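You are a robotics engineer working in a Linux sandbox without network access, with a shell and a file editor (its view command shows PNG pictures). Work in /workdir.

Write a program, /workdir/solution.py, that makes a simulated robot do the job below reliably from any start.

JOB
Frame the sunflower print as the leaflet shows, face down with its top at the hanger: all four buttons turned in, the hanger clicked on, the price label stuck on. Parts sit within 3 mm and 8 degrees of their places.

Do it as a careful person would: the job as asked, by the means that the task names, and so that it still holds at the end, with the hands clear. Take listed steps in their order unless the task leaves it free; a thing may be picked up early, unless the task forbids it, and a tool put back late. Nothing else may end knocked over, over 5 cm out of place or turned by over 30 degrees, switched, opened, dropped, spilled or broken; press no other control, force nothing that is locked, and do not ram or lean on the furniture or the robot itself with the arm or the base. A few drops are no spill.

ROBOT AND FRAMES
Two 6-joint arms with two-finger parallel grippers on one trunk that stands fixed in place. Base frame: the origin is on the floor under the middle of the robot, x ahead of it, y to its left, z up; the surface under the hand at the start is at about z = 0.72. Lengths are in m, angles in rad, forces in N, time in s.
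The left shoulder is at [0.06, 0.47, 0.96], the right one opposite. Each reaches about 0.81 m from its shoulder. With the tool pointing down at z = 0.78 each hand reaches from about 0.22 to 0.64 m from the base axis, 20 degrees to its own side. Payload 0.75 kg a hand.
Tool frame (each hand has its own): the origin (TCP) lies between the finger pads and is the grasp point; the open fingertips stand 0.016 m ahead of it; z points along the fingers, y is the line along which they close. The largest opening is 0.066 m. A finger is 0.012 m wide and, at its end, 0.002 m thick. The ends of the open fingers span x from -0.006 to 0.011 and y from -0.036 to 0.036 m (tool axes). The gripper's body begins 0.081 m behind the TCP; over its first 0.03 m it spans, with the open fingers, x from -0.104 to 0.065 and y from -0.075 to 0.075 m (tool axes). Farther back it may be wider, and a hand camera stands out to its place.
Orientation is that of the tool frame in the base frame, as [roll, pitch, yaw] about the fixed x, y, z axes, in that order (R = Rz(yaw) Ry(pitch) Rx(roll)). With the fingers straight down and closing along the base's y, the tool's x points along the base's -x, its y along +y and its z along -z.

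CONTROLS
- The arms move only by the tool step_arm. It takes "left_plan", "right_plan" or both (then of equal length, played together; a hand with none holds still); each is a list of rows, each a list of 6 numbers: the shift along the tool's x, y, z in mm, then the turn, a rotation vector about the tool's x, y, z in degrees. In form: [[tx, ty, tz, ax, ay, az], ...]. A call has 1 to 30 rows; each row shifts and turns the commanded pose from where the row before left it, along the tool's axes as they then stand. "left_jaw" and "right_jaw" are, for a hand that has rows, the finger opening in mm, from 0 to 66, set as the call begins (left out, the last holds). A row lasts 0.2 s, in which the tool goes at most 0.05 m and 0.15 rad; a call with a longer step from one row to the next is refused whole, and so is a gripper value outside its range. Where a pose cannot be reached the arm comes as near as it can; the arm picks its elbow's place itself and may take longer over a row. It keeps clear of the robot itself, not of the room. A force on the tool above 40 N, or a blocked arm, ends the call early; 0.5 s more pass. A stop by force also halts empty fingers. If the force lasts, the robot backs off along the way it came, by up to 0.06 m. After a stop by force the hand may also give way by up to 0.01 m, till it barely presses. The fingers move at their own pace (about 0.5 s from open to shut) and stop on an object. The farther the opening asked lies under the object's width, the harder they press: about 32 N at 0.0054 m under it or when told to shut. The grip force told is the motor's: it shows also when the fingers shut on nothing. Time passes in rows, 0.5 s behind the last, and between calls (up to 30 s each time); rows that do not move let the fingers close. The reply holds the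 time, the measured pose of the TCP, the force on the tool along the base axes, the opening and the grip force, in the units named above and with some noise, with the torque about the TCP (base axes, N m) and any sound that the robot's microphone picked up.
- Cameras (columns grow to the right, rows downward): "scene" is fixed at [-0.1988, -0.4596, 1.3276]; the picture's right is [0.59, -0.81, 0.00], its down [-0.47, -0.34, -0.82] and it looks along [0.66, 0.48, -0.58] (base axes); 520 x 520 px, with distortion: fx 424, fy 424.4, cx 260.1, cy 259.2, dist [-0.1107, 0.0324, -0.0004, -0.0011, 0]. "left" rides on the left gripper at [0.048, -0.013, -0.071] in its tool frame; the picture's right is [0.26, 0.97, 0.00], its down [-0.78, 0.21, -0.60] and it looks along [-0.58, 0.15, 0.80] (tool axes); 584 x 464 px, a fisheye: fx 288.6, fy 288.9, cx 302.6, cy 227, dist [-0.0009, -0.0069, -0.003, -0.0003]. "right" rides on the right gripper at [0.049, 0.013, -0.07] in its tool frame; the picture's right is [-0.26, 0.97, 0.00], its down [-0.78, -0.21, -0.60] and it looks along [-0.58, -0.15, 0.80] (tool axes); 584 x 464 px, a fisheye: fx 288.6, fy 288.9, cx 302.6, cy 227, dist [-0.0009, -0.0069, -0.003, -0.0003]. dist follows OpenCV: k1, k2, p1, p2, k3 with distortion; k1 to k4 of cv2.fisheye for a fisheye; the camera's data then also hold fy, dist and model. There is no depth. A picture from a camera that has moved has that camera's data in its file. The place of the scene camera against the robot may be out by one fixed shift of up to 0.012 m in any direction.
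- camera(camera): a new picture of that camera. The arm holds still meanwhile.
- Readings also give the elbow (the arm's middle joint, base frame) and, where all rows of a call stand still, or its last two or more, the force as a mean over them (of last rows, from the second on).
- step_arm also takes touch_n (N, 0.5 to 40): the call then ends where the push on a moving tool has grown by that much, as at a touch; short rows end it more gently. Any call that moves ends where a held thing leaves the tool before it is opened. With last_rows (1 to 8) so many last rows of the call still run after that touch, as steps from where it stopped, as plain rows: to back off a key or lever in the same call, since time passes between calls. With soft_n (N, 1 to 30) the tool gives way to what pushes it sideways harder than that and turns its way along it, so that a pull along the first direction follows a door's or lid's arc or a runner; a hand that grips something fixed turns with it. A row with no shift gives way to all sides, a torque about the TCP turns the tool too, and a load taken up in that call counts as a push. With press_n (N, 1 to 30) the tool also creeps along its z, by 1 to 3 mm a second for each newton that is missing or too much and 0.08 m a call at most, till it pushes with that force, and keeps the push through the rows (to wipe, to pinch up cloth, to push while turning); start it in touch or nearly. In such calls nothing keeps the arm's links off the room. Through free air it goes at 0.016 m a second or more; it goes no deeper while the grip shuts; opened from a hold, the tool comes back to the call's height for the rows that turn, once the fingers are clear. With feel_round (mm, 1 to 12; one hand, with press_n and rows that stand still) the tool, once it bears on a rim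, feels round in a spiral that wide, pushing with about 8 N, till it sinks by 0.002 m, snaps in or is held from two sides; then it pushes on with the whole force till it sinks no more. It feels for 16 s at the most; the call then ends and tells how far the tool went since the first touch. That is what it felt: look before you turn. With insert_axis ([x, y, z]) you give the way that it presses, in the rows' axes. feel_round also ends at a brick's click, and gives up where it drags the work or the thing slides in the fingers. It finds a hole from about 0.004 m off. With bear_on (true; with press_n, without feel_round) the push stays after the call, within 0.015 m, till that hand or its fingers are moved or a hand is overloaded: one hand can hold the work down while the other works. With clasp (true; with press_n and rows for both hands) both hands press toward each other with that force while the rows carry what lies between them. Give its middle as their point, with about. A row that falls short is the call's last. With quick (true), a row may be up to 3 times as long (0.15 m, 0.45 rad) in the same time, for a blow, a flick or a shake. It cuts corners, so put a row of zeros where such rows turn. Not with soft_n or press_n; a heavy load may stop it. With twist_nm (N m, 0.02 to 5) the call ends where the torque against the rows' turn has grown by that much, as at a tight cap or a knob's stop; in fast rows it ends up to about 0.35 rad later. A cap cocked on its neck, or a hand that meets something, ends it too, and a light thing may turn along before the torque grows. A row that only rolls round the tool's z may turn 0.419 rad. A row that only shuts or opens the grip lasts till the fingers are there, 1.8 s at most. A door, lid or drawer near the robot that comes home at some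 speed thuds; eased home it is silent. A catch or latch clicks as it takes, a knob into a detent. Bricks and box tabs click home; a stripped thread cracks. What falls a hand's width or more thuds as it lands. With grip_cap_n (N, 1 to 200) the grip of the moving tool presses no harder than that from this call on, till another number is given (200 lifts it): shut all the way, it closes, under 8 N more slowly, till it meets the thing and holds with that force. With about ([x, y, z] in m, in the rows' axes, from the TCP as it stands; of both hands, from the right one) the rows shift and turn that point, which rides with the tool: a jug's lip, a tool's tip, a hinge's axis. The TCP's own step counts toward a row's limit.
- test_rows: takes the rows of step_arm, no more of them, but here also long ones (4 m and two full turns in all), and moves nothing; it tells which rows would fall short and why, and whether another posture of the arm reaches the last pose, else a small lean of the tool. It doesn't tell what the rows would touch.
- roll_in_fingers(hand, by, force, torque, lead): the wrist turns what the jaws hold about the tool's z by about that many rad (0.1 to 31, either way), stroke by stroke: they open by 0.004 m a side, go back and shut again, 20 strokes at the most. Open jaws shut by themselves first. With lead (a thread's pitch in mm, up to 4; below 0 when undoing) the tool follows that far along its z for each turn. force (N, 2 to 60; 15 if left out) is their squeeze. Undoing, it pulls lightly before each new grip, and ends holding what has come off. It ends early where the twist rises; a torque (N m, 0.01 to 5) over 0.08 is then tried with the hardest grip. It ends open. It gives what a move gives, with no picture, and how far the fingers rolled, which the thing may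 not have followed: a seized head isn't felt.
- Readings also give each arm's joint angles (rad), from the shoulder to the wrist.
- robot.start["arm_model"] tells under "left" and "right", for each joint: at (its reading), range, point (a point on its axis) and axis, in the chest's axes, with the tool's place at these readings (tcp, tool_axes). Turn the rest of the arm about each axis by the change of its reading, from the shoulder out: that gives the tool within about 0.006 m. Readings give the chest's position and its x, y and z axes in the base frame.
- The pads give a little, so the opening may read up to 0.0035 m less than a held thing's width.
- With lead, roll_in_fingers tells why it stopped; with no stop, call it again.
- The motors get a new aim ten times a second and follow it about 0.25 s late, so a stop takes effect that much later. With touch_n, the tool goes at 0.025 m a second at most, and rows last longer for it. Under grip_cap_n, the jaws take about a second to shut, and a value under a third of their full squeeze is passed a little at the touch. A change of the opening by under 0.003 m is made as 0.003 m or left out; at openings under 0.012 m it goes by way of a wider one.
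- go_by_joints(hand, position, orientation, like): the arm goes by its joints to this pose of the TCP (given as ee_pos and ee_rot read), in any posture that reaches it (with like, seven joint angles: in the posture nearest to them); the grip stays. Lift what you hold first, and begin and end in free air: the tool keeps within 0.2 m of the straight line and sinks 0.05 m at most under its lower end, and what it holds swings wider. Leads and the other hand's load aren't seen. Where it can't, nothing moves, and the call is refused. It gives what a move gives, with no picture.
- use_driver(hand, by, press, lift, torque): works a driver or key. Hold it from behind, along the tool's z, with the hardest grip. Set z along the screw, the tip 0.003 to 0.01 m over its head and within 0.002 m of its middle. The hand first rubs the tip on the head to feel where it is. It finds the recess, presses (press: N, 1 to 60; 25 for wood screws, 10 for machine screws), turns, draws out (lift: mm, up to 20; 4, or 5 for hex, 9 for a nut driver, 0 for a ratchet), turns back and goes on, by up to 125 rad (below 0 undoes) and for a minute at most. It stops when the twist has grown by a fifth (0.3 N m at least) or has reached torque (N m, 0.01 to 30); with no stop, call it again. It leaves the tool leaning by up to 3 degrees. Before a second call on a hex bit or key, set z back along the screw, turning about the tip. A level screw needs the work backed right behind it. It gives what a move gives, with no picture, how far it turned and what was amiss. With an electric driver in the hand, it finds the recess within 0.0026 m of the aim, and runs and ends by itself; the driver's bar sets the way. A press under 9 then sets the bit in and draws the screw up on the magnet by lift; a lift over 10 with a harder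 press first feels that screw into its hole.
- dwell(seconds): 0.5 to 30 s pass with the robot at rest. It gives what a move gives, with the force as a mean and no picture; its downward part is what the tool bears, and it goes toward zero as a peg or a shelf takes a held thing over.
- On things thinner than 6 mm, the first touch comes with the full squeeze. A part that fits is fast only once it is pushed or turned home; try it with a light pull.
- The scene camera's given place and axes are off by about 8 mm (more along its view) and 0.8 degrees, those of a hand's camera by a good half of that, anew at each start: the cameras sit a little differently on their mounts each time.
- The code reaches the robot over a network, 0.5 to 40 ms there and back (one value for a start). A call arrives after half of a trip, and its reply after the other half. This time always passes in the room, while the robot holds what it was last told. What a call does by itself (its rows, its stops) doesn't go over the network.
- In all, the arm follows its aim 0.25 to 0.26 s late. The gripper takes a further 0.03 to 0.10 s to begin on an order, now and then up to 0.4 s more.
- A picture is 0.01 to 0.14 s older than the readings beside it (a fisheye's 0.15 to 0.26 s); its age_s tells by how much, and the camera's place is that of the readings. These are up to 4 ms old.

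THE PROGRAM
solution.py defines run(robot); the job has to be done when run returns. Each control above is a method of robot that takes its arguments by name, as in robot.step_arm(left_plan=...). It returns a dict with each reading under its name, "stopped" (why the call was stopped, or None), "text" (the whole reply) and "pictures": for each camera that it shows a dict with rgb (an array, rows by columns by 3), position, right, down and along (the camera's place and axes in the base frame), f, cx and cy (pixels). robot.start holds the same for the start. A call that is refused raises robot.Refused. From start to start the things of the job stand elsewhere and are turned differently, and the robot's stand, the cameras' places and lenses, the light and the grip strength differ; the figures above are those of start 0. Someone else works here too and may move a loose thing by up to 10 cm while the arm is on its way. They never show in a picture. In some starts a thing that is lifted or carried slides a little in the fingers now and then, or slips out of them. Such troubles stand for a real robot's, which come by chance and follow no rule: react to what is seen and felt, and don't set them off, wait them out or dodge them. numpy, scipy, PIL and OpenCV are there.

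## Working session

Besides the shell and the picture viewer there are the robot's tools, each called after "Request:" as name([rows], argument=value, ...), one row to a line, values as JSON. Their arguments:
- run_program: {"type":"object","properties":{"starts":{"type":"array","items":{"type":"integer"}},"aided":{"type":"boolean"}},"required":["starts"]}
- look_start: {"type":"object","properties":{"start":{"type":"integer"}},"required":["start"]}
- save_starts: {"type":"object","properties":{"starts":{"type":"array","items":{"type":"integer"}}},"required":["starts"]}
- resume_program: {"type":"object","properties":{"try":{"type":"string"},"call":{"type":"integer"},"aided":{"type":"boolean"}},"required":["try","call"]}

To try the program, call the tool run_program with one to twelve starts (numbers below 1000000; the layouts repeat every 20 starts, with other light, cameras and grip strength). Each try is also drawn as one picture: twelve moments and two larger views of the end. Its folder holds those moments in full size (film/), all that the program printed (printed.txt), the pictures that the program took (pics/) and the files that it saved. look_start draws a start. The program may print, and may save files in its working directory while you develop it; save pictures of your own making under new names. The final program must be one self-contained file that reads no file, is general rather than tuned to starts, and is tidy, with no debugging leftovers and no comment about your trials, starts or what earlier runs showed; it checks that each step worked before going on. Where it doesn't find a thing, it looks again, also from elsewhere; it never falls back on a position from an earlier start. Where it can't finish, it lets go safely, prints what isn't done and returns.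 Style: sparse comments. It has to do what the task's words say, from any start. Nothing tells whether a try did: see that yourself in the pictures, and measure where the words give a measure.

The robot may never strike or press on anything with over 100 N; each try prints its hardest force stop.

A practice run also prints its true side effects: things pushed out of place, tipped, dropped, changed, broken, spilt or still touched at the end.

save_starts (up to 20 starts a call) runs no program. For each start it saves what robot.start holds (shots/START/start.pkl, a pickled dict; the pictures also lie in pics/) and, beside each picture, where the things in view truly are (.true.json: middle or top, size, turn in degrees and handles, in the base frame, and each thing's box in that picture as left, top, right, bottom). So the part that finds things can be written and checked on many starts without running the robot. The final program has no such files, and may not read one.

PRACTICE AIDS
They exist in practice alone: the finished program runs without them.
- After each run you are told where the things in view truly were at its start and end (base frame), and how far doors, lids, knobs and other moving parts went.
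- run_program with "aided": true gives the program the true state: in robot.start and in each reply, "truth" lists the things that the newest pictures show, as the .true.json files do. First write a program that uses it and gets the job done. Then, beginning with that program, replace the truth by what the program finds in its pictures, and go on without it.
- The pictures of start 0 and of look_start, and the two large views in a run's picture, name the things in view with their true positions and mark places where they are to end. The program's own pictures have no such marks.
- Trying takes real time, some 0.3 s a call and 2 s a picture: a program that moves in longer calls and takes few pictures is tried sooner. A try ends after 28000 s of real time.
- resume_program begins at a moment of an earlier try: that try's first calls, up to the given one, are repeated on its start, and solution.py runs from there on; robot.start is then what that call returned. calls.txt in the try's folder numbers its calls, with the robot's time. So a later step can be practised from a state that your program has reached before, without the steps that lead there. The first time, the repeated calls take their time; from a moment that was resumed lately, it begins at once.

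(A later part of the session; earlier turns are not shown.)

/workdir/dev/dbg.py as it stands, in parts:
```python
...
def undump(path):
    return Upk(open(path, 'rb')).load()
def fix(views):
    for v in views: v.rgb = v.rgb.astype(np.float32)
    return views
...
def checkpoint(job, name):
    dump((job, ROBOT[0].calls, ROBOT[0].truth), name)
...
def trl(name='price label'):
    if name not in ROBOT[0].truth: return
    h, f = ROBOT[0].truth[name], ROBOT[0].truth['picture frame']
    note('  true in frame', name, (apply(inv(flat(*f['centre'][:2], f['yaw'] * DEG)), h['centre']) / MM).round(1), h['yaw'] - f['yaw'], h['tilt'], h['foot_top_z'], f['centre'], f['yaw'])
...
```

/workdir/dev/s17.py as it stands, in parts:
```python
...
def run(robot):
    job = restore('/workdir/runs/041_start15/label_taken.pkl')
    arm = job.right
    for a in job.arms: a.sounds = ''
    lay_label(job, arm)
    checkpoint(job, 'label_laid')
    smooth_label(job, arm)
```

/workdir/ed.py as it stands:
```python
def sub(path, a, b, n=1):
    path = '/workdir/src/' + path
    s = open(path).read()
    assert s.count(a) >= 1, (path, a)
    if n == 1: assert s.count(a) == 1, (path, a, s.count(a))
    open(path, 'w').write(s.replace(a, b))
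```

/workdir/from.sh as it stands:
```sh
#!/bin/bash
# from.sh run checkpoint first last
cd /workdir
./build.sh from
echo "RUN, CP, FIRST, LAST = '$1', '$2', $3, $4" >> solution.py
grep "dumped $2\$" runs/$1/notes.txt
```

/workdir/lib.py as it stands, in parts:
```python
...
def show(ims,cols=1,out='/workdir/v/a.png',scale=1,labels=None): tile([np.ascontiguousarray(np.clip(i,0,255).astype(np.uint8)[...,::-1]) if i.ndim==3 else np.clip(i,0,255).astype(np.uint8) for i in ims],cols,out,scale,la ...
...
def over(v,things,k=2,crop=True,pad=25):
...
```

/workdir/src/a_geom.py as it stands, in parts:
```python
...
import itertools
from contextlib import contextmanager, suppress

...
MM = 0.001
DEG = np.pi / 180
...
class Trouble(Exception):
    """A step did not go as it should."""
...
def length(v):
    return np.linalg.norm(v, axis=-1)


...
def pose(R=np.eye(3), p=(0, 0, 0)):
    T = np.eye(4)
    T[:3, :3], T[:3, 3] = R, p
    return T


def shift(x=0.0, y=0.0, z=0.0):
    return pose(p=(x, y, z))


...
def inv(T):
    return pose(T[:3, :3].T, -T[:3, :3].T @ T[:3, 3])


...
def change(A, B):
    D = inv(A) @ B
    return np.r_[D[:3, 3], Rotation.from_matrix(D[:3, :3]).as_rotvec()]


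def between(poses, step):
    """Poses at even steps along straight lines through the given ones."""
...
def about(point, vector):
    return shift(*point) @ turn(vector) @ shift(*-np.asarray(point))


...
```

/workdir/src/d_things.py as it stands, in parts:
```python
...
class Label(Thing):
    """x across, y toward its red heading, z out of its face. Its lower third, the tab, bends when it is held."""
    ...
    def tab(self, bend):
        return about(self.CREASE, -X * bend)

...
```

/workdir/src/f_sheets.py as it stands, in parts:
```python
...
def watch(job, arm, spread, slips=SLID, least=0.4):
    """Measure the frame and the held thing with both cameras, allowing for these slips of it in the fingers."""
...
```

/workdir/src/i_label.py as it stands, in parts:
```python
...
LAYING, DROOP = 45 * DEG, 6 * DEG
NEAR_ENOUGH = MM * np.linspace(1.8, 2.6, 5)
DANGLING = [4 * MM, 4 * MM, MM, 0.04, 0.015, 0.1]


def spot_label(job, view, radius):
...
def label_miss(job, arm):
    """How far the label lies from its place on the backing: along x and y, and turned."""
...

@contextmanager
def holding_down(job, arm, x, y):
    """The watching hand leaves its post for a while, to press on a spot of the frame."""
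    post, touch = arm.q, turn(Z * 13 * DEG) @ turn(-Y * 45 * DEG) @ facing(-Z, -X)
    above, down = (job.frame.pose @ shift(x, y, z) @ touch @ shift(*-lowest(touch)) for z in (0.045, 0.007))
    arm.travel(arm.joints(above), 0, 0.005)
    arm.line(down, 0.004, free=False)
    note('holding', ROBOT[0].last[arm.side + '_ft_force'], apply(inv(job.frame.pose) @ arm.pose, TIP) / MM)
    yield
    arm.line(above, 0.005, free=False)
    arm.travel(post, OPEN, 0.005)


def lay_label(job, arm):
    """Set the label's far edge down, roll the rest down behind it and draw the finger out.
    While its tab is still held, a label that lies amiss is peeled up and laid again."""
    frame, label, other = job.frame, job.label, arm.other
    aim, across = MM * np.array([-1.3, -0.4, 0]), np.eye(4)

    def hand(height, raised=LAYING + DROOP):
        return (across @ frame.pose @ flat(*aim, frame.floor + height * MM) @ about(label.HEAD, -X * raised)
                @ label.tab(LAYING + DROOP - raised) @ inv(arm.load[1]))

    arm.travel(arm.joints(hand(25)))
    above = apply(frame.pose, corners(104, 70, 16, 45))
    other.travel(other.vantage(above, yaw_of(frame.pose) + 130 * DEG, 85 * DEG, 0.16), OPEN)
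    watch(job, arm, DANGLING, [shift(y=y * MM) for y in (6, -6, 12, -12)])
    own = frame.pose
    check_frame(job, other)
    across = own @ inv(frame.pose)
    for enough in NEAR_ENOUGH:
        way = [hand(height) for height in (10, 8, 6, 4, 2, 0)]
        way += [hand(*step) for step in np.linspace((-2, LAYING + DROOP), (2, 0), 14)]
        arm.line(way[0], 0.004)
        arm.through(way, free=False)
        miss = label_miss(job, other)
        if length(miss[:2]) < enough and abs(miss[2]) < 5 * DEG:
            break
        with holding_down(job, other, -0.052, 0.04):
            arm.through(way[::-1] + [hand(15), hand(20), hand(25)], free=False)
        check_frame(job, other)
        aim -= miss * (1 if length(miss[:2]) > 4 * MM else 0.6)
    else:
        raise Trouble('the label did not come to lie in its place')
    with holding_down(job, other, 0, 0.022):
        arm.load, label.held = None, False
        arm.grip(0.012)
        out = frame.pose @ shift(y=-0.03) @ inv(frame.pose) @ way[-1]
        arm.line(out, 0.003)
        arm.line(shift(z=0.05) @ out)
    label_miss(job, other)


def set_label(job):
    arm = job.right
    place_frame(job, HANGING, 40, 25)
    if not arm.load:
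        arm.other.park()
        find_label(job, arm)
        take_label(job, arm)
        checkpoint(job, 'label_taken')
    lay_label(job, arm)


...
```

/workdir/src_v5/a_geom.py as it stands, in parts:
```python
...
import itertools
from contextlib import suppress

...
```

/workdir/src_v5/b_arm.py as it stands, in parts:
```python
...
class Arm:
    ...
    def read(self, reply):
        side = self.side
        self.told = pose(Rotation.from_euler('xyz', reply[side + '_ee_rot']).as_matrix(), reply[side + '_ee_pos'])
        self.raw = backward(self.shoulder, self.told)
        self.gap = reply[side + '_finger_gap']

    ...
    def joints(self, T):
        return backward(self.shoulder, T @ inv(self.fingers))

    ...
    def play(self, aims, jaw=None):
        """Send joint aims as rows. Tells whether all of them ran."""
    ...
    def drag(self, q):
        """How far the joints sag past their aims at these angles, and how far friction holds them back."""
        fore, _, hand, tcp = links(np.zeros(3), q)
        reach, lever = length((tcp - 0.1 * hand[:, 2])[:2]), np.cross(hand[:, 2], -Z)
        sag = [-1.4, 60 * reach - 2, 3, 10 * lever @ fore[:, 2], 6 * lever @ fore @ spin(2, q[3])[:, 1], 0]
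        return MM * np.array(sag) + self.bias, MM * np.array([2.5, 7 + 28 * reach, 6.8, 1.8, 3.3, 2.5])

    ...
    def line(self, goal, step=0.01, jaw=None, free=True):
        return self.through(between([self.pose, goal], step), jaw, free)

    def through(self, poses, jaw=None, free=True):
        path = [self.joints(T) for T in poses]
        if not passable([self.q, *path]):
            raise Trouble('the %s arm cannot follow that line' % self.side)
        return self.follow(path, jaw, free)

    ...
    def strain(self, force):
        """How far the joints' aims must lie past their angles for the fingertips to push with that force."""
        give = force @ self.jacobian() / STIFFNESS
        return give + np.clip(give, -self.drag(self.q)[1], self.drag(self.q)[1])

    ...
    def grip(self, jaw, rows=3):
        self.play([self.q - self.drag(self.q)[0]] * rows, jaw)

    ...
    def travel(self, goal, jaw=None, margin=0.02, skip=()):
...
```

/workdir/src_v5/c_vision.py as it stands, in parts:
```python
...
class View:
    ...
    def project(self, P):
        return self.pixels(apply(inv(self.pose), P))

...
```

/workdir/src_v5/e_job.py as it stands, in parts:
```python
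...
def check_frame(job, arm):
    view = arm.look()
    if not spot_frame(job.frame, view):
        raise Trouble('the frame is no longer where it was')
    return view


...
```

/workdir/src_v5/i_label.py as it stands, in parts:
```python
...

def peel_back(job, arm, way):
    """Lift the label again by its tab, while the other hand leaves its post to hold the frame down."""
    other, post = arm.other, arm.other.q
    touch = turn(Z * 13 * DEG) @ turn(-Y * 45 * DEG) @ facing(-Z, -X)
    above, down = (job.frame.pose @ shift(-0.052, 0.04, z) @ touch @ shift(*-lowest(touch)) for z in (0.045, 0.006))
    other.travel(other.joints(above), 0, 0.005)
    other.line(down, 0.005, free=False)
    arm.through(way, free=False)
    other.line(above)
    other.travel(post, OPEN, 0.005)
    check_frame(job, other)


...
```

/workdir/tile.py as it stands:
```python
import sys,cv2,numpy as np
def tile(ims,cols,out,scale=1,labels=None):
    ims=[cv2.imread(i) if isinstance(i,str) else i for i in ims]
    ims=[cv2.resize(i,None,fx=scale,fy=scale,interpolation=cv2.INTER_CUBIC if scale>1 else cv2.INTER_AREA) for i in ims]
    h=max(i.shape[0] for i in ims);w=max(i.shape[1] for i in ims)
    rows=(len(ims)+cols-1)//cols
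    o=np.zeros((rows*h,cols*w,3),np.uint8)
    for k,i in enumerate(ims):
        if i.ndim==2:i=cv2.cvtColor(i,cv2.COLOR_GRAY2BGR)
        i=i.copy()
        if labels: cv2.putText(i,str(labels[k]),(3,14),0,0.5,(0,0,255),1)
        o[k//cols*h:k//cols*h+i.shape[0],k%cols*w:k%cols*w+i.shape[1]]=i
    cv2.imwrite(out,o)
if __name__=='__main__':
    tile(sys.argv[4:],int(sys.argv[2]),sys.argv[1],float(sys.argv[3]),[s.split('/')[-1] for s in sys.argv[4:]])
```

Request:
resume_program(try="077_start196", call=411, aided=true)

```text
start 196: the program ran to its end; ended at 1099 s after 91 calls; force stops 0; side effects: framing label is still touched; picture: runs/080_start196/film.png
truly, at the start (base frame, m): picture frame middle [0.399, -0.059, 0.728], turned -91.0 degrees; glass pane middle [0.465, 0.305, 0.802], turned -79.0 degrees; window mat middle [0.481, -0.313, 0.802], turned -97.0 degrees; sunflower print middle [0.579, 0.359, 0.802], turned -87.0 degrees; backing board middle [0.613, -0.28, 0.802], turned -55.0 degrees; price label middle [0.294, -0.341, 0.795], turned -66.0 degrees; picture hanger middle [0.383, 0.189, 0.725], turned 18.0 degrees; label feeder middle [0.335, -0.322, 0.757], turned -66.0 degrees; left turn button middle [0.401, 0.002, 0.741], turned to 0.0 degrees (shut 0.0, open 90.0); sheet holder middle [0.479, -0.313, 0.731], turned -97.0 degrees; bottom turn button middle [0.485, -0.039, 0.741], turned to 0.0 degrees (shut 0.0, open 90.0); top turn button middle [0.313, -0.11, 0.741], turned to 0.0 degrees (shut 0.0, open 90.0); right turn button middle [0.396, -0.119, 0.741], turned to 0.0 degrees (shut 0.0, open 90.0); hanger block middle [0.34, 0.29, 0.729], turned -90.0 degrees; sheet holder middle [0.467, 0.305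, 0.731], turned -79.0 degrees; sheet holder middle [0.613, -0.28, 0.731], turned -55.0 degrees
truly, at the end (base frame, m): picture frame middle [0.474, 0.006, 0.728], turned -89.0 degrees; sunflower print middle [0.473, 0.006, 0.731], turned -89.0 degrees; backing board middle [0.473, 0.005, 0.733], turned -89.0 degrees; price label middle [0.294, -0.352, 0.95], turned 180.0 degrees; picture hanger middle [0.382, 0.004, 0.738], turned 91.0 degrees; label feeder middle [0.334, -0.322, 0.757], turned -66.0 degrees; hanger block middle [0.34, 0.29, 0.729], turned -90.0 degrees; sheet holder middle [0.477, -0.313, 0.731], turned -97.0 degrees; sheet holder middle [0.467, 0.305, 0.731], turned -79.0 degrees; sheet holder middle [0.582, 0.359, 0.731], turned -87.0 degrees; sheet holder middle [0.609, -0.281, 0.731], turned -55.0 degrees; top turn button middle [0.399, -0.037, 0.741], turned to 90.0 degrees (shut 0.0, open 90.0); right turn button middle [0.462, -0.045, 0.741], turned to 90.0 degrees (shut 0.0, open 90.0)
truly, parts that move: left turn button turns from 0 (shut) to 90 (open) degrees: 0 at the start, 0 to 90 on the way, 90 at the end; bottom turn button turns from 0 (shut) to 90 (open) degrees: 0 at the start, 0 to 90 on the way, 90 at the end; top turn button turns from 0 (shut) to 90 (open) degrees: 0 at the start, 0 to 90 on the way, 90 at the end; right turn button turns from 0 (shut) to 90 (open) degrees: 0 at the start, 0 to 90 on the way, 90 at the end
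Trying again, since the label does not lie on the backing.
Trying again, since the label was not found.
Trying again, since the label was not found.
```

```bash
cd /workdir && grep -v "settle\|best\|option\|] frame" runs/080_start196/notes.txt | head -50 | cut -c1-170
```

```text
[413 857s]   moved price label [0.494, -0.065, 0.824] -86.0 -> [0.495, 0.007, 0.798] -89.0 tilt 21
[416 863s]   true in frame price label [-1.6 21.  79. ] 0.000 21 [0.786, 0.812] [0.474, 0.006, 0.728] -89.000
[418 866s]   moved price label [0.495, 0.008, 0.799] -89.0 -> [0.484, 0.011, 0.793] -88.0 tilt 27
[419 871s]   moved price label [0.484, 0.011, 0.793] -88.0 -> [0.467, 0.008, 0.749] -88.0 tilt 20
[420 871s] label miss 0.827 [-0.2423 -8.7882] 2.897
[420 871s]   true in frame price label [-2.1 -7.  29. ] 1.000 20 [0.735, 0.763] [0.474, 0.006, 0.728] -89.000
[422 880s] holding [-3.1, 2.8, 3.5] [-51.9739  41.772   15.1779]
[423 885s]   moved price label [0.468, 0.01, 0.75] -88.0 -> [0.484, 0.011, 0.81] -88.0 tilt 27
[427 895s]   moved price label [0.484, 0.011, 0.81] -88.0 -> [0.492, 0.009, 0.793] -91.0 tilt 27
[428 900s]   moved price label [0.492, 0.009, 0.793] -91.0 -> [0.476, 0.009, 0.75] -91.0 tilt 22
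[429 900s] label miss 0.724 [-0.3585  0.0284] 0.600
[429 900s]   true in frame price label [-3.   2.1 30. ] -2.000 22 [0.735, 0.766] [0.474, 0.006, 0.728] -89.000
[431 910s] holding [4.8, -3.6, 0.3] [ 3.0745 24.4546 15.4442]
[433 914s]   moved price label [0.471, 0.009, 0.749] -91.0 -> [0.442, 0.009, 0.748] -91.0 tilt 18
[434 916s]   moved price label [0.442, 0.009, 0.748] -91.0 -> [0.44, 0.01, 0.792] -91.0 tilt 27
[437 924s] label miss 0.268 [  3.622  -21.4943] 5.363
[437 924s]   true in frame price label [ -5.6 -33.9  74. ] -2.000 26 [0.776, 0.812] [0.474, 0.006, 0.728] -89.000
[437 924s] TROUBLE set_label the label does not lie on the backing 
[441 930s]   moved price label [0.434, 0.012, 0.79] -91.0 -> [0.422, 0.012, 0.836] -91.0 tilt 26
[443 942s]   moved price label [0.422, 0.012, 0.837] -91.0 -> [0.295, -0.372, 0.952] 180.0 tilt 62
[449 962s]   moved price label [0.295, -0.373, 0.951] 180.0 -> [0.292, -0.339, 0.841] -148.0 tilt 70
[450 962s] label 0.619 0.298 [ 0.3045 -0.3103  0.7974] -67.335
[450 962s]   truth price label {'centre': [0.292, -0.339, 0.841], 'yaw': -148.0, 'tilt': 70, 'foot_top_z': [0.802, 0.88]}
[451 966s]   moved price label [0.292, -0.339, 0.841] -148.0 -> [0.261, -0.34, 0.913] -179.0 tilt 67
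[452 966s] label 0.675 0.620 [ 0.4234 -0.2726  0.7954] -47.964
[452 966s]   truth price label {'centre': [0.261, -0.34, 0.913], 'yaw': -179.0, 'tilt': 67, 'foot_top_z': [0.874, 0.951]}
[453 972s]   moved price label [0.261, -0.34, 0.913] -179.0 -> [0.271, -0.397, 0.965] -91.0 tilt 60
[454 972s] label 0.668 0.530 [ 0.2151 -0.1853  0.7953] -138.749
[454 972s]   truth price label {'centre': [0.271, -0.397, 0.965], 'yaw': -91.0, 'tilt': 60, 'foot_top_z': [0.929, 1.001]}
[455 978s]   moved price label [0.271, -0.397, 0.965] -91.0 -> [0.398, -0.324, 0.912] 155.0 tilt 81
[457 983s]   moved price label [0.398, -0.324, 0.912] 155.0 -> [0.458, -0.339, 0.911] -96.0 tilt 42
[459 989s]   moved price label [0.458, -0.339, 0.911] -96.0 -> [0.323, -0.238, 0.943] -180.0 tilt 64
[461 991s]   moved price label [0.323, -0.238, 0.943] -180.0 -> [0.295, -0.351, 0.95] -180.0 tilt 62
[461 991s] stock label feeder 0.399 [ 0.43  -0.165] -30.000
[462 995s]   moved price label [0.295, -0.351, 0.95] -180.0 -> [0.403, -0.227, 0.872] 155.0 tilt 85
[463 995s] label 0.556 0.310 [ 0.4435 -0.1796  0.803 ] -29.723
[463 995s]   truth price label {'centre': [0.403, -0.227, 0.872], 'yaw': 155.0, 'tilt': 85, 'foot_top_z': [0.832, 0.912]}
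[463 995s] TROUBLE set_label the label was not found 
[465 998s]   moved price label [0.404, -0.227, 0.872] 155.0 -> [0.403, -0.237, 0.921] 154.0 tilt 85
[466 1001s]   moved price label [0.403, -0.237, 0.921] 154.0 -> [0.294, -0.351, 0.949] -180.0 tilt 63
[472 1021s]   moved price label [0.293, -0.352, 0.949] -180.0 -> [0.292, -0.338, 0.841] -148.0 tilt 70
[473 1021s] label 0.613 0.359 [ 0.3045 -0.3148  0.8016] -57.596
[473 1021s]   truth price label {'centre': [0.292, -0.338, 0.841], 'yaw': -148.0, 'tilt': 70, 'foot_top_z': [0.802, 0.88]}
[474 1024s]   moved price label [0.292, -0.338, 0.841] -148.0 -> [0.26, -0.34, 0.913] -179.0 tilt 67
[475 1024s] label 0.694 0.634 [ 0.424  -0.2714  0.7955] -47.972
[475 1024s]   truth price label {'centre': [0.26, -0.34, 0.913], 'yaw': -179.0, 'tilt': 67, 'foot_top_z': [0.875, 0.952]}
[476 1030s]   moved price label [0.26, -0.34, 0.913] -179.0 -> [0.27, -0.397, 0.965] -91.0 tilt 60
[477 1030s] label 0.659 0.530 [ 0.2128 -0.1838  0.7951] -138.817
[477 1030s]   truth price label {'centre': [0.27, -0.397, 0.965], 'yaw': -91.0, 'tilt': 60, 'foot_top_z': [0.929, 1.001]}
[478 1036s]   moved price label [0.27, -0.397, 0.965] -91.0 -> [0.398, -0.325, 0.911] 155.0 tilt 81
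```

```bash
cd /workdir && grep "watch" runs/080_start196/notes.txt | cut -c1-170; grep "watch" runs/077_start196/notes.txt | tail -1 | cut -c1-170;  rm -f v/a.png; python - <<'E'
from lib import *
ims = []
for run, calls in (('080_start196', (416, 420)), ('077_start196', (403,)), ('077_start193', None)):
    K = undump('/workdir/runs/%s/kept.pkl' % run); lines = [l for l in open('/workdir/runs/%s/notes.txt' % run).read().split('\n') if l.startswith('[') and not any(w in l for w in ('] STOPPED', '] SHORT', '] SOUND', ']   moved'))]
    n0 = len(ims)
    for v, things, n in K:
        c = int(lines[max(n - 1, 0)][1:].split()[0]); L = [t for t in things if t.name == 'price label']
        if L and ((calls and c in calls) or (not calls and (L[0].held or 'flat' in lines[n - 1]) and len(ims) - n0 < 4)):
            fix([v]); ims.append(over(v, L, 1.5, pad=70))
show(ims, 4)
E
```

```text
[416 863s] watch [0.84 0.61] [  3.9  15.4   0.6 100.8 -16.9 -73.4] at [ 2.7 25.9 59.5] frame [480.8  -0.8 720.4] -89.632
[416 863s] watch [0.85 0.48] [   0.9   -1.3    0.7   48.1   -8.4 -107.8] at [-0.3 16.4 74.2] frame [480.7  -0.7 720.1] -89.692Traceback (most recent call last):
  File "<stdin>", line 9, in <module>
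  File "/workdir/lib.py", line 17, in over
    U=np.concatenate(U); a=np.maximum((U.min(0)-pad)*k,0).astype(int); b=((U.max(0)+pad)*k).astype(int); im=im[a[1]:b[1],a[0]:b[0]]
ValueError: need at least one array to concatenate
```

View /workdir/v/a.png

```text
The path /workdir/v/a.png does not exist. Please provide a valid path.
```

```bash
cd /workdir && cat > t67.py <<'E'
from lib import *
import sys
def views(run):
    K = undump('/workdir/runs/%s/kept.pkl' % run); lines = [l for l in open('/workdir/runs/%s/notes.txt' % run).read().split('\n') if l.startswith('[') and not any(w in l for w in ('] STOPPED', '] SHORT', '] SOUND', ']   moved'))]
    for v, things, n in K:
        L = [t for t in things if t.name == 'price label']
        if L: fix([v]); yield int(lines[max(n - 1, 0)][1:].split()[0]), lines[max(n - 2, 0):n], v, L[0]
def crop(v, L, k=1.5, r=110):
    im = over(v, [L], k, crop=False); u, w = (v.project(L.centre) * k).astype(int); r = int(r * k)
    return im[max(w - r, 0):w + r, max(u - r, 0):u + r]
if __name__ == '__main__':
    ims = []
    ims += [crop(v, L) for c, t, v, L in views('077_start196') if c == 403]
    ims += [crop(v, L) for c, t, v, L in views('080_start196') if c in (416, 420)]
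    ims += [crop(v, L) for c, t, v, L in list(views('077_start193'))[2:6]]
    show(ims, 4)
E
rm -f v/a.png; python t67.py
```

```text
(no output)
```

View /workdir/v/a.png

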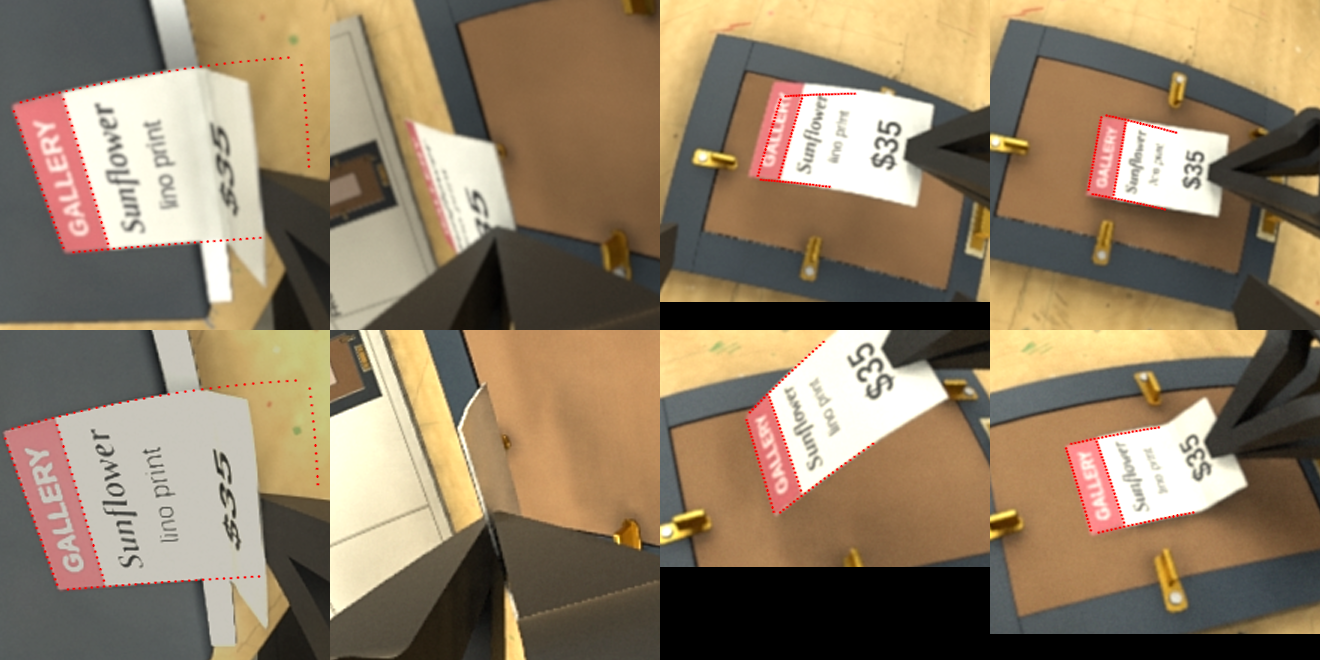

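```bash
cd /workdir && for R in runs/07[0-7]_start*; do [ -f $R/label_taken.pkl ] || continue; echo "${R##*/}: $(grep -A400 'dumped step19' $R/notes.txt | grep -E 'scoop|\] flat|label gap|watch|\] label [01]' | head -7 | tail -n +2 | sed -E 's/^\[[0-9]+ [0-9]+s\] //; s/ at \[.*//; s/(flat [0-9.]+).*/\1/; s/label [0-9.]+ [0-9.]+ //; s/ +/ /g' | tr '\n' ' ')"; done | cut -c1-200
```

```text
072_start120: scoop 74.000 [ 0.2777 -0.3196 0.7971] -68.767 flat 0.762 label gap 0.000 watch [0.82 1. ] [-1.2 -2.1 0.6 46.1 -0.6 4.2] 
073_start140: scoop 74.000 [ 0.2784 -0.3192 0.7968] -68.689 flat 0.740 label gap 0.000 watch [0.96 1. ] [-0.9 -1.3 0.5 44.8 -4.7 3. ] 
073_start141: scoop 76.000 [ 0.2576 -0.3071 0.7964] -58.819 flat 0.742 label gap 0.000 watch [0.91 1. ] [ 0.4 -0.3 0.3 40.7 3.2 15.9] 
073_start146: scoop 72.000 [ 0.2603 -0.2839 0.7963] -91.235 flat 0.773 label gap 0.000 watch [0.93 1. ] [-1.8 1. 1. 46.2 -6.4 2.5] 
073_start147: scoop 74.000 [ 0.313 -0.3639 0.7959] -81.035 flat 0.742 label gap 0.000 watch [0.97 1. ] [ 0. -0.9 0.5 37.9 1.4 -3.6] 
073_start151: scoop 64.000 [ 0.273 -0.2659 0.7961] -92.311 flat 0.771 label gap 0.000 watch [0.9 1. ] [-3.3 0.6 0.2 41.2 -2.2 13.3] 
073_start153: scoop 74.000 [ 0.302 -0.309 0.7953] -59.279 flat 0.748 label gap 0.000 watch [0.93 1. ] [-1.9 -1.3 0.4 43.9 -0.9 10.2] 
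073_start156: scoop 76.000 [ 0.2973 -0.3451 0.7945] -66.045 flat 0.748 label gap 0.000 watch [0.95 1. ] [-0.4 -0. 0.9 50.3 -4. 5.6] 
073_start157: scoop 80.000 [ 0.2522 -0.3312 0.7959] -90.091 flat 0.735 label gap 0.200 watch [0.96 1. ] [ 0.2 0.2 0.6 43.8 -9.9 -1.5] 
073_start159: scoop 64.000 [ 0.2759 -0.3546 0.7969] -92.098 flat 0.769 label gap 0.000 watch [0.96 1. ] [-1.8 1.2 0.8 41.5 -2.8 17.7] 
076_start162: scoop 64.000 [ 0.3245 -0.3433 0.7956] -109.855 flat 0.763 label gap 0.000 watch [0.98 1. ] [-0.4 0.8 0.8 43.1 -3.7 -2.2] 
076_start163: scoop 64.000 [ 0.3236 -0.2924 0.7972] -92.907 flat 0.777 label gap 0.000 watch [0.92 1. ] [ 0.5 0.3 0.5 34.5 0.8 3. ] 
076_start164: scoop 64.000 [ 0.317 -0.2725 0.7943] -121.947 flat 0.771 label gap 0.000 watch [0.95 1. ] [ -0.1 0.3 0.7 40.4 -4.3 -13.3] 
076_start165: scoop 64.000 [ 0.3175 -0.302 0.7942] -123.479 flat 0.771 label gap 0.000 watch [0.96 1. ] [-1.6 0.1 1.3 40.4 -9.5 1.8] 
076_start168: scoop 64.000 [ 0.287 -0.3177 0.7972] -104.112 flat 0.777 label gap 0.200 watch [0.97 1. ] [-0.2 0.1 0.3 34.9 2.7 -5.9] 
076_start169: scoop 64.000 [ 0.3112 -0.2688 0.7959] -114.439 flat 0.783 label gap 0.000 watch [0.87 1. ] [ 0.4 0.8 0.4 37.6 -5.1 1.8] 
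076_start174: scoop 64.000 [ 0.3527 -0.2644 0.7977] -120.991 flat 0.746 label gap 0.000 watch [0.96 1. ] [-1.5 0. 1. 30.9 -6.9 -2.9] 
076_start175: scoop 64.000 [ 0.327 -0.2689 0.7969] -111.106 flat 0.771 label gap 0.300 watch [0.84 1. ] [ 0.8 1.2 0.6 46. -1.3 2.5] 
076_start178: scoop 64.000 [ 0.3061 -0.3471 0.7966] -105.354 flat 0.771 label gap 0.000 watch [0.93 1. ] [ 0.7 -1.7 0.7 38.7 -3.8 5.4] 
077_start172: scoop 64.000 [ 0.3163 -0.2717 0.7958] -100.759 flat 0.783 label gap 0.000 watch [0.96 1. ] [-0.1 -0.4 0.5 36.6 -2.1 -7.3] 
077_start181: scoop 76.000 [ 0.2581 -0.3073 0.7964] -58.525 flat 0.742 label gap 0.000 watch [0.97 1. ] [ 1.1 1. 0.5 35.7 3.1 -4.2] 
077_start186: scoop 74.000 [ 0.2592 -0.2852 0.7959] -91.472 flat 0.748 label gap 0.000 watch [0.94 1. ] [-0.1 -0.8 0.9 38. -7.5 -9.2] 
077_start187: scoop 74.000 [ 0.3112 -0.3654 0.796 ] -81.210 flat 0.742 label gap 0.300 watch [0.96 1. ] [ 0.7 0.1 0.4 32.8 3.4 -23.7] 
077_start191: scoop 64.000 [ 0.2739 -0.2658 0.7958] -92.255 flat 0.777 label gap 0.000 watch [0.96 1. ] [-1.7 -0.6 0.6 37.8 -3.3 2.8] 
077_start193: scoop 74.000 [ 0.3037 -0.3095 0.7956] -59.167 flat 0.754 label gap 0.000 watch [0.91 0.99] [-2. -1.3 0.6 42.5 -4.9 4.4] 
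077_start196: scoop 76.000 [ 0.2967 -0.3468 0.7948] -66.415 flat 0.737 label gap 0.000 watch [0.85 0.48] [ 0.9 -1.3 0.7 48.1 -8.4 -107.8] 
077_start197: scoop 78.000 [ 0.2528 -0.3303 0.7959] -90.279 flat 0.582 label gap 0.200 watch [0.97 1. ] [ 2.5 -4.7 0.3 36.9 1.9 -36.1] 
```

```bash
cd /workdir && python - <<'E'
from ed import sub
sub('i_label.py', """DANGLING = [4 * MM, 4 * MM, MM, 0.04, 0.015, 0.1]
""", """DANGLING = [4 * MM, 4 * MM, MM, 0.04, 0.015, 0.1]
ASKEW = [shift(y=y * MM) @ about(-Label.HEAD, X * angle * DEG) for angle in (0, 12, 24, 36) for y in (0, 6, -6, 12, -12, 18)][1:]
""")
sub('i_label.py', "watch(job, arm, DANGLING, [shift(y=y * MM) for y in (6, -6, 12, -12)])", "watch(job, arm, DANGLING, ASKEW)")
sub('i_label.py', """for z in (0.045, 0.007))
    arm.travel(arm.joints(above), 0, 0.005)
    arm.line(down, 0.004, free=False)
""", """for z in (0.045, 0.011))
    arm.travel(arm.joints(above), 0, 0.005)
    arm.line(down, 0.004, free=False)
    arm.play([arm.q - arm.drag(arm.q)[0] + arm.strain(-Z * 10)] * 5)
""")
E
./from.sh 077_start196 label_taken 20 21
```

```text
[411 847s] dumped label_taken
```

Request:
resume_program(try="077_start196", call=411, aided=true)

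```text
start 196: the program ran to its end; ended at 1099 s after 76 calls; force stops 0; side effects: framing label is still touched; picture: runs/081_start196/film.png
truly, at the start (base frame, m): picture frame middle [0.399, -0.059, 0.728], turned -91.0 degrees; glass pane middle [0.465, 0.305, 0.802], turned -79.0 degrees; window mat middle [0.481, -0.313, 0.802], turned -97.0 degrees; sunflower print middle [0.579, 0.359, 0.802], turned -87.0 degrees; backing board middle [0.613, -0.28, 0.802], turned -55.0 degrees; price label middle [0.294, -0.341, 0.795], turned -66.0 degrees; picture hanger middle [0.383, 0.189, 0.725], turned 18.0 degrees; label feeder middle [0.335, -0.322, 0.757], turned -66.0 degrees; left turn button middle [0.401, 0.002, 0.741], turned to 0.0 degrees (shut 0.0, open 90.0); sheet holder middle [0.479, -0.313, 0.731], turned -97.0 degrees; bottom turn button middle [0.485, -0.039, 0.741], turned to 0.0 degrees (shut 0.0, open 90.0); top turn button middle [0.313, -0.11, 0.741], turned to 0.0 degrees (shut 0.0, open 90.0); right turn button middle [0.396, -0.119, 0.741], turned to 0.0 degrees (shut 0.0, open 90.0); hanger block middle [0.34, 0.29, 0.729], turned -90.0 degrees; sheet holder middle [0.467, 0.305, 0.731], turned -79.0 degrees; sheet holder middle [0.613, -0.28, 0.731], turned -55.0 degrees
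truly, at the end (base frame, m): picture frame middle [0.444, 0.002, 0.753], turned -89.0 degrees; window mat middle [0.443, 0.002, 0.753], turned -89.0 degrees; sunflower print middle [0.443, 0.002, 0.755], turned -89.0 degrees; backing board middle [0.443, 0.002, 0.759], turned -89.0 degrees; price label middle [0.459, 0.001, 0.786], turned -89.0 degrees; picture hanger middle [0.353, 0.001, 0.74], turned 91.0 degrees; left turn button middle [0.452, 0.053, 0.768], turned to 89.9 degrees (shut 0.0, open 90.0); right turn button middle [0.43, -0.049, 0.762], turned to 90.0 degrees (shut 0.0, open 90.0); bottom turn button middle [0.514, 0.013, 0.784], turned to 90.0 degrees (shut 0.0, open 90.0); top turn button middle [0.368, -0.041, 0.746], turned to 90.0 degrees (shut 0.0, open 90.0); sheet holder middle [0.467, 0.305, 0.731], turned -79.0 degrees; framing leaflet middle [0.759, 0.131, 0.853], turned -94.0 degrees; hanger block middle [0.34, 0.29, 0.729], turned -90.0 degrees; sheet holder middle [0.582, 0.359, 0.731], turned -87.0 degrees; sheet holder middle [0.477, -0.313, 0.731], turned -97.0 degrees; sheet holder middle [0.609, -0.281, 0.731], turned -55.0 degrees
truly, parts that move: left turn button turns from 0 (shut) to 90 (open) degrees: 0 at the start, 0 to 90 on the way, 89.9 at the end; bottom turn button turns from 0 (shut) to 90 (open) degrees: 0 at the start, 0 to 90 on the way, 90 at the end; top turn button turns from 0 (shut) to 90 (open) degrees: 0 at the start, 0 to 90 on the way, 90 at the end; right turn button turns from 0 (shut) to 90 (open) degrees: 0 at the start, 0 to 90 on the way, 90 at the end
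Trying again, since no free way for the left arm.
Trying again, since no free way for the left arm.
Trying again, since the frame is no longer where it was.
```

```bash
cd /workdir && grep -v "settle\|best\|option\|] frame" runs/081_start196/notes.txt | head -34 | cut -c1-170
```

```text
[413 857s]   moved price label [0.494, -0.064, 0.824] -86.0 -> [0.496, 0.007, 0.798] -89.0 tilt 21
[416 863s]   true in frame price label [-1.6 21.  79. ] 0.000 21 [0.786, 0.812] [0.474, 0.006, 0.728] -89.000
[418 870s]   moved price label [0.495, 0.008, 0.799] -89.0 -> [0.484, 0.005, 0.769] -89.0 tilt 48
[419 875s]   moved price label [0.484, 0.005, 0.769] -89.0 -> [0.475, 0.006, 0.744] -89.0 tilt 0
[420 875s] label miss 1.000 [-0.003  -1.5839] 0.257
[420 875s]   true in frame price label [ 0.  1. 24.] 0.000 0 [0.735, 0.753] [0.474, 0.006, 0.728] -89.000
[420 875s] TROUBLE set_label no free way for the left arm 
[423 886s]   moved picture frame [0.474, 0.006, 0.728] -89.0 -> [0.458, 0.005, 0.728] -90.0 tilt 0
[423 886s]   moved backing board [0.473, 0.007, 0.733] -89.0 -> [0.457, 0.006, 0.733] -90.0 tilt 0
[423 886s]   moved price label [0.475, 0.006, 0.744] -89.0 -> [0.467, 0.005, 0.756] -89.0 tilt 70
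[423 886s]   moved picture hanger [0.382, 0.004, 0.738] 91.0 -> [0.366, 0.004, 0.738] 90.0 tilt 0
[428 910s]   moved price label [0.467, 0.005, 0.757] -89.0 -> [0.466, 0.006, 0.776] -89.0 tilt 48
[431 924s]   moved price label [0.466, 0.006, 0.776] -89.0 -> [0.344, -0.348, 0.951] -168.0 tilt 62
[432 927s]   moved price label [0.344, -0.348, 0.951] -168.0 -> [0.294, -0.385, 0.949] 180.0 tilt 63
[433 933s]   moved price label [0.294, -0.385, 0.949] 180.0 -> [0.478, -0.044, 0.818] -100.0 tilt 50
[434 936s]   moved price label [0.478, -0.044, 0.818] -100.0 -> [0.47, 0.004, 0.783] -90.0 tilt 47
[436 942s]   moved sunflower print [0.473, 0.006, 0.731] -89.0 -> [0.448, 0.004, 0.731] -90.0 tilt 0
[437 942s]   true in frame price label [ 0. 21. 64.] 0.000 47 [0.757, 0.812] [0.449, 0.004, 0.728] -90.000
[439 945s]   moved price label [0.47, 0.004, 0.784] -90.0 -> [0.46, 0.001, 0.766] -90.0 tilt 50
[440 950s]   moved price label [0.46, 0.001, 0.766] -90.0 -> [0.452, 0.002, 0.744] -89.0 tilt 0
[441 950s] label miss 1.000 [ 2.5357 -0.1051] 0.310
[441 950s]   true in frame price label [ 2.  3. 24.] 1.000 0 [0.735, 0.753] [0.449, 0.004, 0.728] -90.000
[444 961s] holding [4.6, -3.2, 17.9] [-52.8353  42.6885  15.5363]
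[445 966s]   moved price label [0.452, 0.001, 0.744] -89.0 -> [0.461, 0.001, 0.785] -89.0 tilt 50
[449 976s]   moved price label [0.462, 0.002, 0.786] -89.0 -> [0.462, 0.004, 0.772] -89.0 tilt 50
[450 981s]   moved price label [0.462, 0.004, 0.772] -89.0 -> [0.453, 0.002, 0.744] -90.0 tilt 0
[451 981s] label miss 1.000 [1.6208 0.7294] -0.117
[451 981s]   true in frame price label [ 2.  4. 24.] 0.000 0 [0.735, 0.754] [0.449, 0.004, 0.728] -90.000
[451 981s] TROUBLE set_label no free way for the left arm 
[454 992s]   moved picture frame [0.449, 0.004, 0.728] -90.0 -> [0.432, 0.004, 0.728] -90.0 tilt 0
[454 992s]   moved window mat [0.448, 0.004, 0.729] -90.0 -> [0.432, 0.003, 0.729] -90.0 tilt 0
[454 992s]   moved sunflower print [0.448, 0.004, 0.731] -90.0 -> [0.432, 0.004, 0.731] -90.0 tilt 0
[454 992s]   moved backing board [0.448, 0.004, 0.734] -90.0 -> [0.432, 0.003, 0.735] -90.0 tilt 0
[454 992s]   moved price label [0.453, 0.003, 0.744] -90.0 -> [0.445, 0.002, 0.758] -90.0 tilt 73
```

```bash
cd /workdir && python - <<'E'
from ed import sub
s = open('src/i_label.py').read()
a, b = s.index('@contextmanager'), s.index('def lay_label')
old = open('src_v5/i_label.py').read()
s = s[:a] + old[old.index('def peel_back'):old.index('def lay_label')] + s[b:]
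a, b = s.index('    for enough in NEAR_ENOUGH:'), s.index('def set_label')
s = s[:a] + '''    for enough in NEAR_ENOUGH:
        way = [hand(height) for height in (10, 8, 6, 4, 2, 0)]
        way += [hand(*step) for step in np.linspace((-2, LAYING + DROOP), (2, 0), 14)]
        back = way[::-1] + [hand(15), hand(20), hand(25)]
        arm.line(way[0], 0.004)
        arm.through(way, free=False)
        try:
            miss = label_miss(job, other) + SPREADING
        except Trouble:
            peel_back(job, arm, back)
            raise
        if length(miss[:2]) < enough and abs(miss[2]) < 5 * DEG:
            break
        peel_back(job, arm, back)
        aim -= miss * (1 if length(miss[:2]) > 4 * MM else 0.6)
    else:
        raise Trouble('the label did not come to lie in its place')
    arm.grip(0.012)
    out = frame.pose @ shift(y=-0.028) @ inv(frame.pose) @ way[-1]
    arm.line(out, 0.003)
    arm.line(shift(z=0.05) @ out)
    try:
        label_miss(job, other)
    except Trouble as trouble:
        arm.grip(0)
        raise Trouble('the label did not leave the finger') from trouble
    arm.load, label.held = None, False


''' + s[b:]
open('src/i_label.py', 'w').write(s)
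sub('i_label.py', "NEAR_ENOUGH = MM * np.linspace(1.8, 2.6, 5)", "NEAR_ENOUGH, SPREADING = MM * np.linspace(1.6, 2.4, 5), MM * np.array([0.4, 0.45, 0])")
sub('i_label.py', "aim, across = MM * np.array([-1.3, -0.4, 0]), np.eye(4)", "aim, across = MM * np.array([-1.5, -0.4, 0]), np.eye(4)")
sub('a_geom.py', "from contextlib import contextmanager, suppress", "from contextlib import suppress")
E
./from.sh 077_start196 label_taken 20 21
```

```text
[411 847s] dumped label_taken
```

Request:
resume_program(try="077_start196", call=411, aided=true)

```text
start 196: the program ran to its end; ended at 1248 s after 231 calls; force stops 0; side effects: framing label is still touched; picture: runs/082_start196/film.png
truly, at the start (base frame, m): picture frame middle [0.399, -0.059, 0.728], turned -91.0 degrees; glass pane middle [0.465, 0.305, 0.802], turned -79.0 degrees; window mat middle [0.481, -0.313, 0.802], turned -97.0 degrees; sunflower print middle [0.579, 0.359, 0.802], turned -87.0 degrees; backing board middle [0.613, -0.28, 0.802], turned -55.0 degrees; price label middle [0.294, -0.341, 0.795], turned -66.0 degrees; picture hanger middle [0.383, 0.189, 0.725], turned 18.0 degrees; label feeder middle [0.335, -0.322, 0.757], turned -66.0 degrees; left turn button middle [0.401, 0.002, 0.741], turned to 0.0 degrees (shut 0.0, open 90.0); sheet holder middle [0.479, -0.313, 0.731], turned -97.0 degrees; bottom turn button middle [0.485, -0.039, 0.741], turned to 0.0 degrees (shut 0.0, open 90.0); top turn button middle [0.313, -0.11, 0.741], turned to 0.0 degrees (shut 0.0, open 90.0); right turn button middle [0.396, -0.119, 0.741], turned to 0.0 degrees (shut 0.0, open 90.0); hanger block middle [0.34, 0.29, 0.729], turned -90.0 degrees; sheet holder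 middle [0.467, 0.305, 0.731], turned -79.0 degrees; sheet holder middle [0.613, -0.28, 0.731], turned -55.0 degrees
truly, at the end (base frame, m): picture frame middle [0.433, 0.021, 0.728], turned -86.0 degrees; backing board middle [0.434, 0.021, 0.733], turned -87.0 degrees; price label middle [0.286, -0.345, 0.966], turned 169.0 degrees; picture hanger middle [0.342, 0.015, 0.738], turned 94.0 degrees; left turn button middle [0.442, 0.072, 0.741], turned to 90.0 degrees (shut 0.0, open 90.0); bottom turn button middle [0.508, 0.035, 0.741], turned to 90.0 degrees (shut 0.0, open 90.0); label feeder middle [0.334, -0.322, 0.757], turned -66.0 degrees; right turn button middle [0.424, -0.031, 0.741], turned to 90.0 degrees (shut 0.0, open 90.0); sheet holder middle [0.467, 0.305, 0.731], turned -79.0 degrees; top turn button middle [0.36, -0.026, 0.741], turned to 90.0 degrees (shut 0.0, open 90.0); hanger block middle [0.34, 0.29, 0.729], turned -90.0 degrees; framing leaflet middle [0.759, 0.131, 0.853], turned -94.0 degrees; sheet holder middle [0.582, 0.359, 0.731], turned -87.0 degrees; sheet holder middle [0.477, -0.313, 0.731], turned -97.0 degrees; sheet holder middle [0.609, -0.281, 0.731], turned -55.0 degrees
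truly, parts that move: left turn button turns from 0 (shut) to 90 (open) degrees: 0 at the start, 0 to 90 on the way, 90 at the end; bottom turn button turns from 0 (shut) to 90 (open) degrees: 0 at the start, 0 to 90 on the way, 90 at the end; top turn button turns from 0 (shut) to 90 (open) degrees: 0 at the start, 0 to 90 on the way, 90 at the end; right turn button turns from 0 (shut) to 90 (open) degrees: 0 at the start, 0 to 90 on the way, 90 at the end
Trying again, since the label does not lie on the backing.
Trying again, since the label does not lie on the backing.
Trying again, since the label does not lie on the backing.
```

```bash
cd /workdir && R=$(ls -d runs/*_start196 | tail -1); echo $R; grep -v "settle\|best\|option\|] frame" $R/notes.txt | head -30 | cut -c1-170
```

```text
runs/082_start196
[413 857s]   moved price label [0.493, -0.064, 0.824] -86.0 -> [0.494, 0.008, 0.797] -89.0 tilt 21
[416 863s]   true in frame price label [-2.6 21.  79. ] 0.000 21 [0.786, 0.812] [0.474, 0.006, 0.728] -89.000
[418 870s]   moved price label [0.495, 0.009, 0.799] -89.0 -> [0.485, 0.007, 0.77] -89.0 tilt 48
[419 874s]   moved price label [0.485, 0.007, 0.77] -89.0 -> [0.476, 0.005, 0.744] -89.0 tilt 1
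[420 874s] label miss 1.000 [ 0.1662 -0.5218] -0.429
[420 874s]   true in frame price label [ 1.  2. 24.] 0.000 1 [0.735, 0.753] [0.474, 0.006, 0.728] -89.000
[422 879s]   moved picture frame [0.47, 0.005, 0.728] -89.0 -> [0.446, 0.005, 0.728] -89.0 tilt 0
[422 879s]   moved sunflower print [0.469, 0.005, 0.731] -89.0 -> [0.445, 0.005, 0.731] -89.0 tilt 0
[422 879s]   moved backing board [0.469, 0.005, 0.733] -89.0 -> [0.445, 0.004, 0.734] -89.0 tilt 1
[422 879s]   moved price label [0.471, 0.005, 0.744] -89.0 -> [0.446, 0.004, 0.744] -89.0 tilt 1
[422 879s]   moved picture hanger [0.378, 0.004, 0.738] 91.0 -> [0.354, 0.003, 0.738] 91.0 tilt 0
[423 881s]   moved picture frame [0.446, 0.005, 0.728] -89.0 -> [0.431, 0.004, 0.728] -89.0 tilt 0
[423 881s]   moved sunflower print [0.445, 0.005, 0.731] -89.0 -> [0.431, 0.004, 0.731] -89.0 tilt 0
[423 881s]   moved backing board [0.445, 0.004, 0.734] -89.0 -> [0.43, 0.003, 0.733] -89.0 tilt 0
[423 881s]   moved price label [0.446, 0.004, 0.744] -89.0 -> [0.431, 0.005, 0.77] -90.0 tilt 47
[423 881s]   moved picture hanger [0.354, 0.003, 0.738] 91.0 -> [0.339, 0.003, 0.738] 91.0 tilt 0
[424 881s] label miss 0.602 [  4.356  -12.8853] -0.478
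[424 881s]   true in frame price label [-1.  0. 50.] -1.000 47 [0.742, 0.797] [0.431, 0.004, 0.728] -89.000
[424 881s] dumped step20
[426 892s]   moved price label [0.431, 0.005, 0.771] -89.0 -> [0.467, -0.003, 0.761] 0.0 tilt 37
[428 894s]   moved picture frame [0.431, 0.004, 0.728] -89.0 -> [0.433, 0.02, 0.728] -86.0 tilt 0
[428 894s]   moved sunflower print [0.431, 0.004, 0.731] -89.0 -> [0.433, 0.02, 0.731] -86.0 tilt 0
[428 894s]   moved backing board [0.43, 0.003, 0.733] -89.0 -> [0.434, 0.021, 0.733] -86.0 tilt 0
[428 894s]   moved price label [0.467, -0.003, 0.761] 0.0 -> [0.468, 0.011, 0.753] -11.0 tilt 32
[428 894s]   moved picture hanger [0.339, 0.003, 0.738] 91.0 -> [0.342, 0.015, 0.738] 94.0 tilt 0
[431 898s] dab [12.5, 16.1, 15.9] [ 2.2214 -1.5966 -7.0123] True
[433 901s]   moved price label [0.469, 0.01, 0.753] -13.0 -> [0.456, 0.01, 0.754] -13.0 tilt 34
[436 905s] dab [7.6, 10.8, 16.8] [ 3.436  -2.992  -6.9583] True
[442 913s] dab [6.7, 9.8, 15.7] [ 2.2712 -1.4091 -6.8985] True
[449 921s] dab [-4.3, -7.2, 15.7] [ 3.1809 -3.1624 -9.6459] True
```

```bash
cd /workdir && python - <<'E'
from ed import sub
s = open('src/i_label.py').read()
a, b = s.index('    arm.grip(0.012)\n'), s.index('def set_label')
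s = s[:a] + '''    checkpoint(job, 'label_laid')
    leave_label(job, arm)


def leave_label(job, arm):
    """Draw the finger out from under the tab. If it clings and drags the frame along, the other hand holds that."""
    frame, other = job.frame, arm.other

    def drawn(far):
        return between([arm.pose, shift(*-far * frame.pose[:3, 1]) @ arm.pose], 0.003)

    before = frame.pose
    arm.grip(0.012)
    arm.through(drawn(0.028), free=False)
    check_frame(job, other)
    trl()
    if length(change(before, frame.pose)[:2]) > 8 * MM:
        peel_back(job, arm, drawn(0.025))
        trl()
    arm.line(shift(z=0.05) @ arm.pose)
    trl()
    arm.load, job.label.held = None, False


''' + s[b:]
open('src/i_label.py', 'w').write(s)
E
./from.sh 077_start196 label_taken 20 20
```

```text
[411 847s] dumped label_taken
```

Request:
resume_program(try="077_start196", call=411, aided=true)

```text
start 196: the program ran to its end; ended at 904 s after 20 calls; force stops 0; side effects: framing label is still touched; picture: runs/083_start196/film.png
truly, at the start (base frame, m): picture frame middle [0.399, -0.059, 0.728], turned -91.0 degrees; glass pane middle [0.465, 0.305, 0.802], turned -79.0 degrees; window mat middle [0.481, -0.313, 0.802], turned -97.0 degrees; sunflower print middle [0.579, 0.359, 0.802], turned -87.0 degrees; backing board middle [0.613, -0.28, 0.802], turned -55.0 degrees; price label middle [0.294, -0.341, 0.795], turned -66.0 degrees; picture hanger middle [0.383, 0.189, 0.725], turned 18.0 degrees; label feeder middle [0.335, -0.322, 0.757], turned -66.0 degrees; left turn button middle [0.401, 0.002, 0.741], turned to 0.0 degrees (shut 0.0, open 90.0); sheet holder middle [0.479, -0.313, 0.731], turned -97.0 degrees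; bottom turn button middle [0.485, -0.039, 0.741], turned to 0.0 degrees (shut 0.0, open 90.0); top turn button middle [0.313, -0.11, 0.741], turned to 0.0 degrees (shut 0.0, open 90.0); right turn button middle [0.396, -0.119, 0.741], turned to 0.0 degrees (shut 0.0, open 90.0); hanger block middle [0.34, 0.29, 0.729], turned -90.0 degrees; sheet holder middle [0.467, 0.305, 0.731], turned -79.0 degrees; sheet holder middle [0.613, -0.28, 0.731], turned -55.0 degrees
truly, at the end (base frame, m): picture frame middle [0.428, 0.003, 0.728], turned -90.0 degrees; sunflower print middle [0.429, 0.002, 0.731], turned -90.0 degrees; backing board middle [0.428, 0.002, 0.733], turned -90.0 degrees; price label middle [0.412, 0.004, 0.773], turned -90.0 degrees; picture hanger middle [0.337, 0.002, 0.738], turned 90.0 degrees; right turn button middle [0.416, -0.048, 0.741], turned to 90.0 degrees (shut 0.0, open 90.0); top turn button middle [0.352, -0.04, 0.741], turned to 90.0 degrees (shut 0.0, open 90.0); left turn button middle [0.44, 0.053, 0.741], turned to 90.0 degrees (shut 0.0, open 90.0); bottom turn button middle [0.504, 0.013, 0.741], turned to 90.0 degrees (shut 0.0, open 90.0); framing leaflet middle [0.759, 0.131, 0.853], turned -94.0 degrees; sheet holder middle [0.467, 0.305, 0.731], turned -79.0 degrees; hanger block middle [0.34, 0.29, 0.729], turned -90.0 degrees; sheet holder middle [0.582, 0.359, 0.731], turned -87.0 degrees; label feeder middle [0.334, -0.322, 0.757], turned -66.0 degrees; sheet holder middle [0.477, -0.313, 0.731], turned -97.0 degrees; sheet holder middle [0.609, -0.281, 0.731], turned -55.0 degrees
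truly, parts that move: left turn button turns from 0 (shut) to 90 (open) degrees: 0 at the start, 0 to 90 on the way, 90 at the end; bottom turn button turns from 0 (shut) to 90 (open) degrees: 0 at the start, 0 to 90 on the way, 90 at the end; top turn button turns from 0 (shut) to 90 (open) degrees: 0 at the start, 0 to 90 on the way, 90 at the end; right turn button turns from 0 (shut) to 90 (open) degrees: 0 at the start, 0 to 90 on the way, 90 at the end
```

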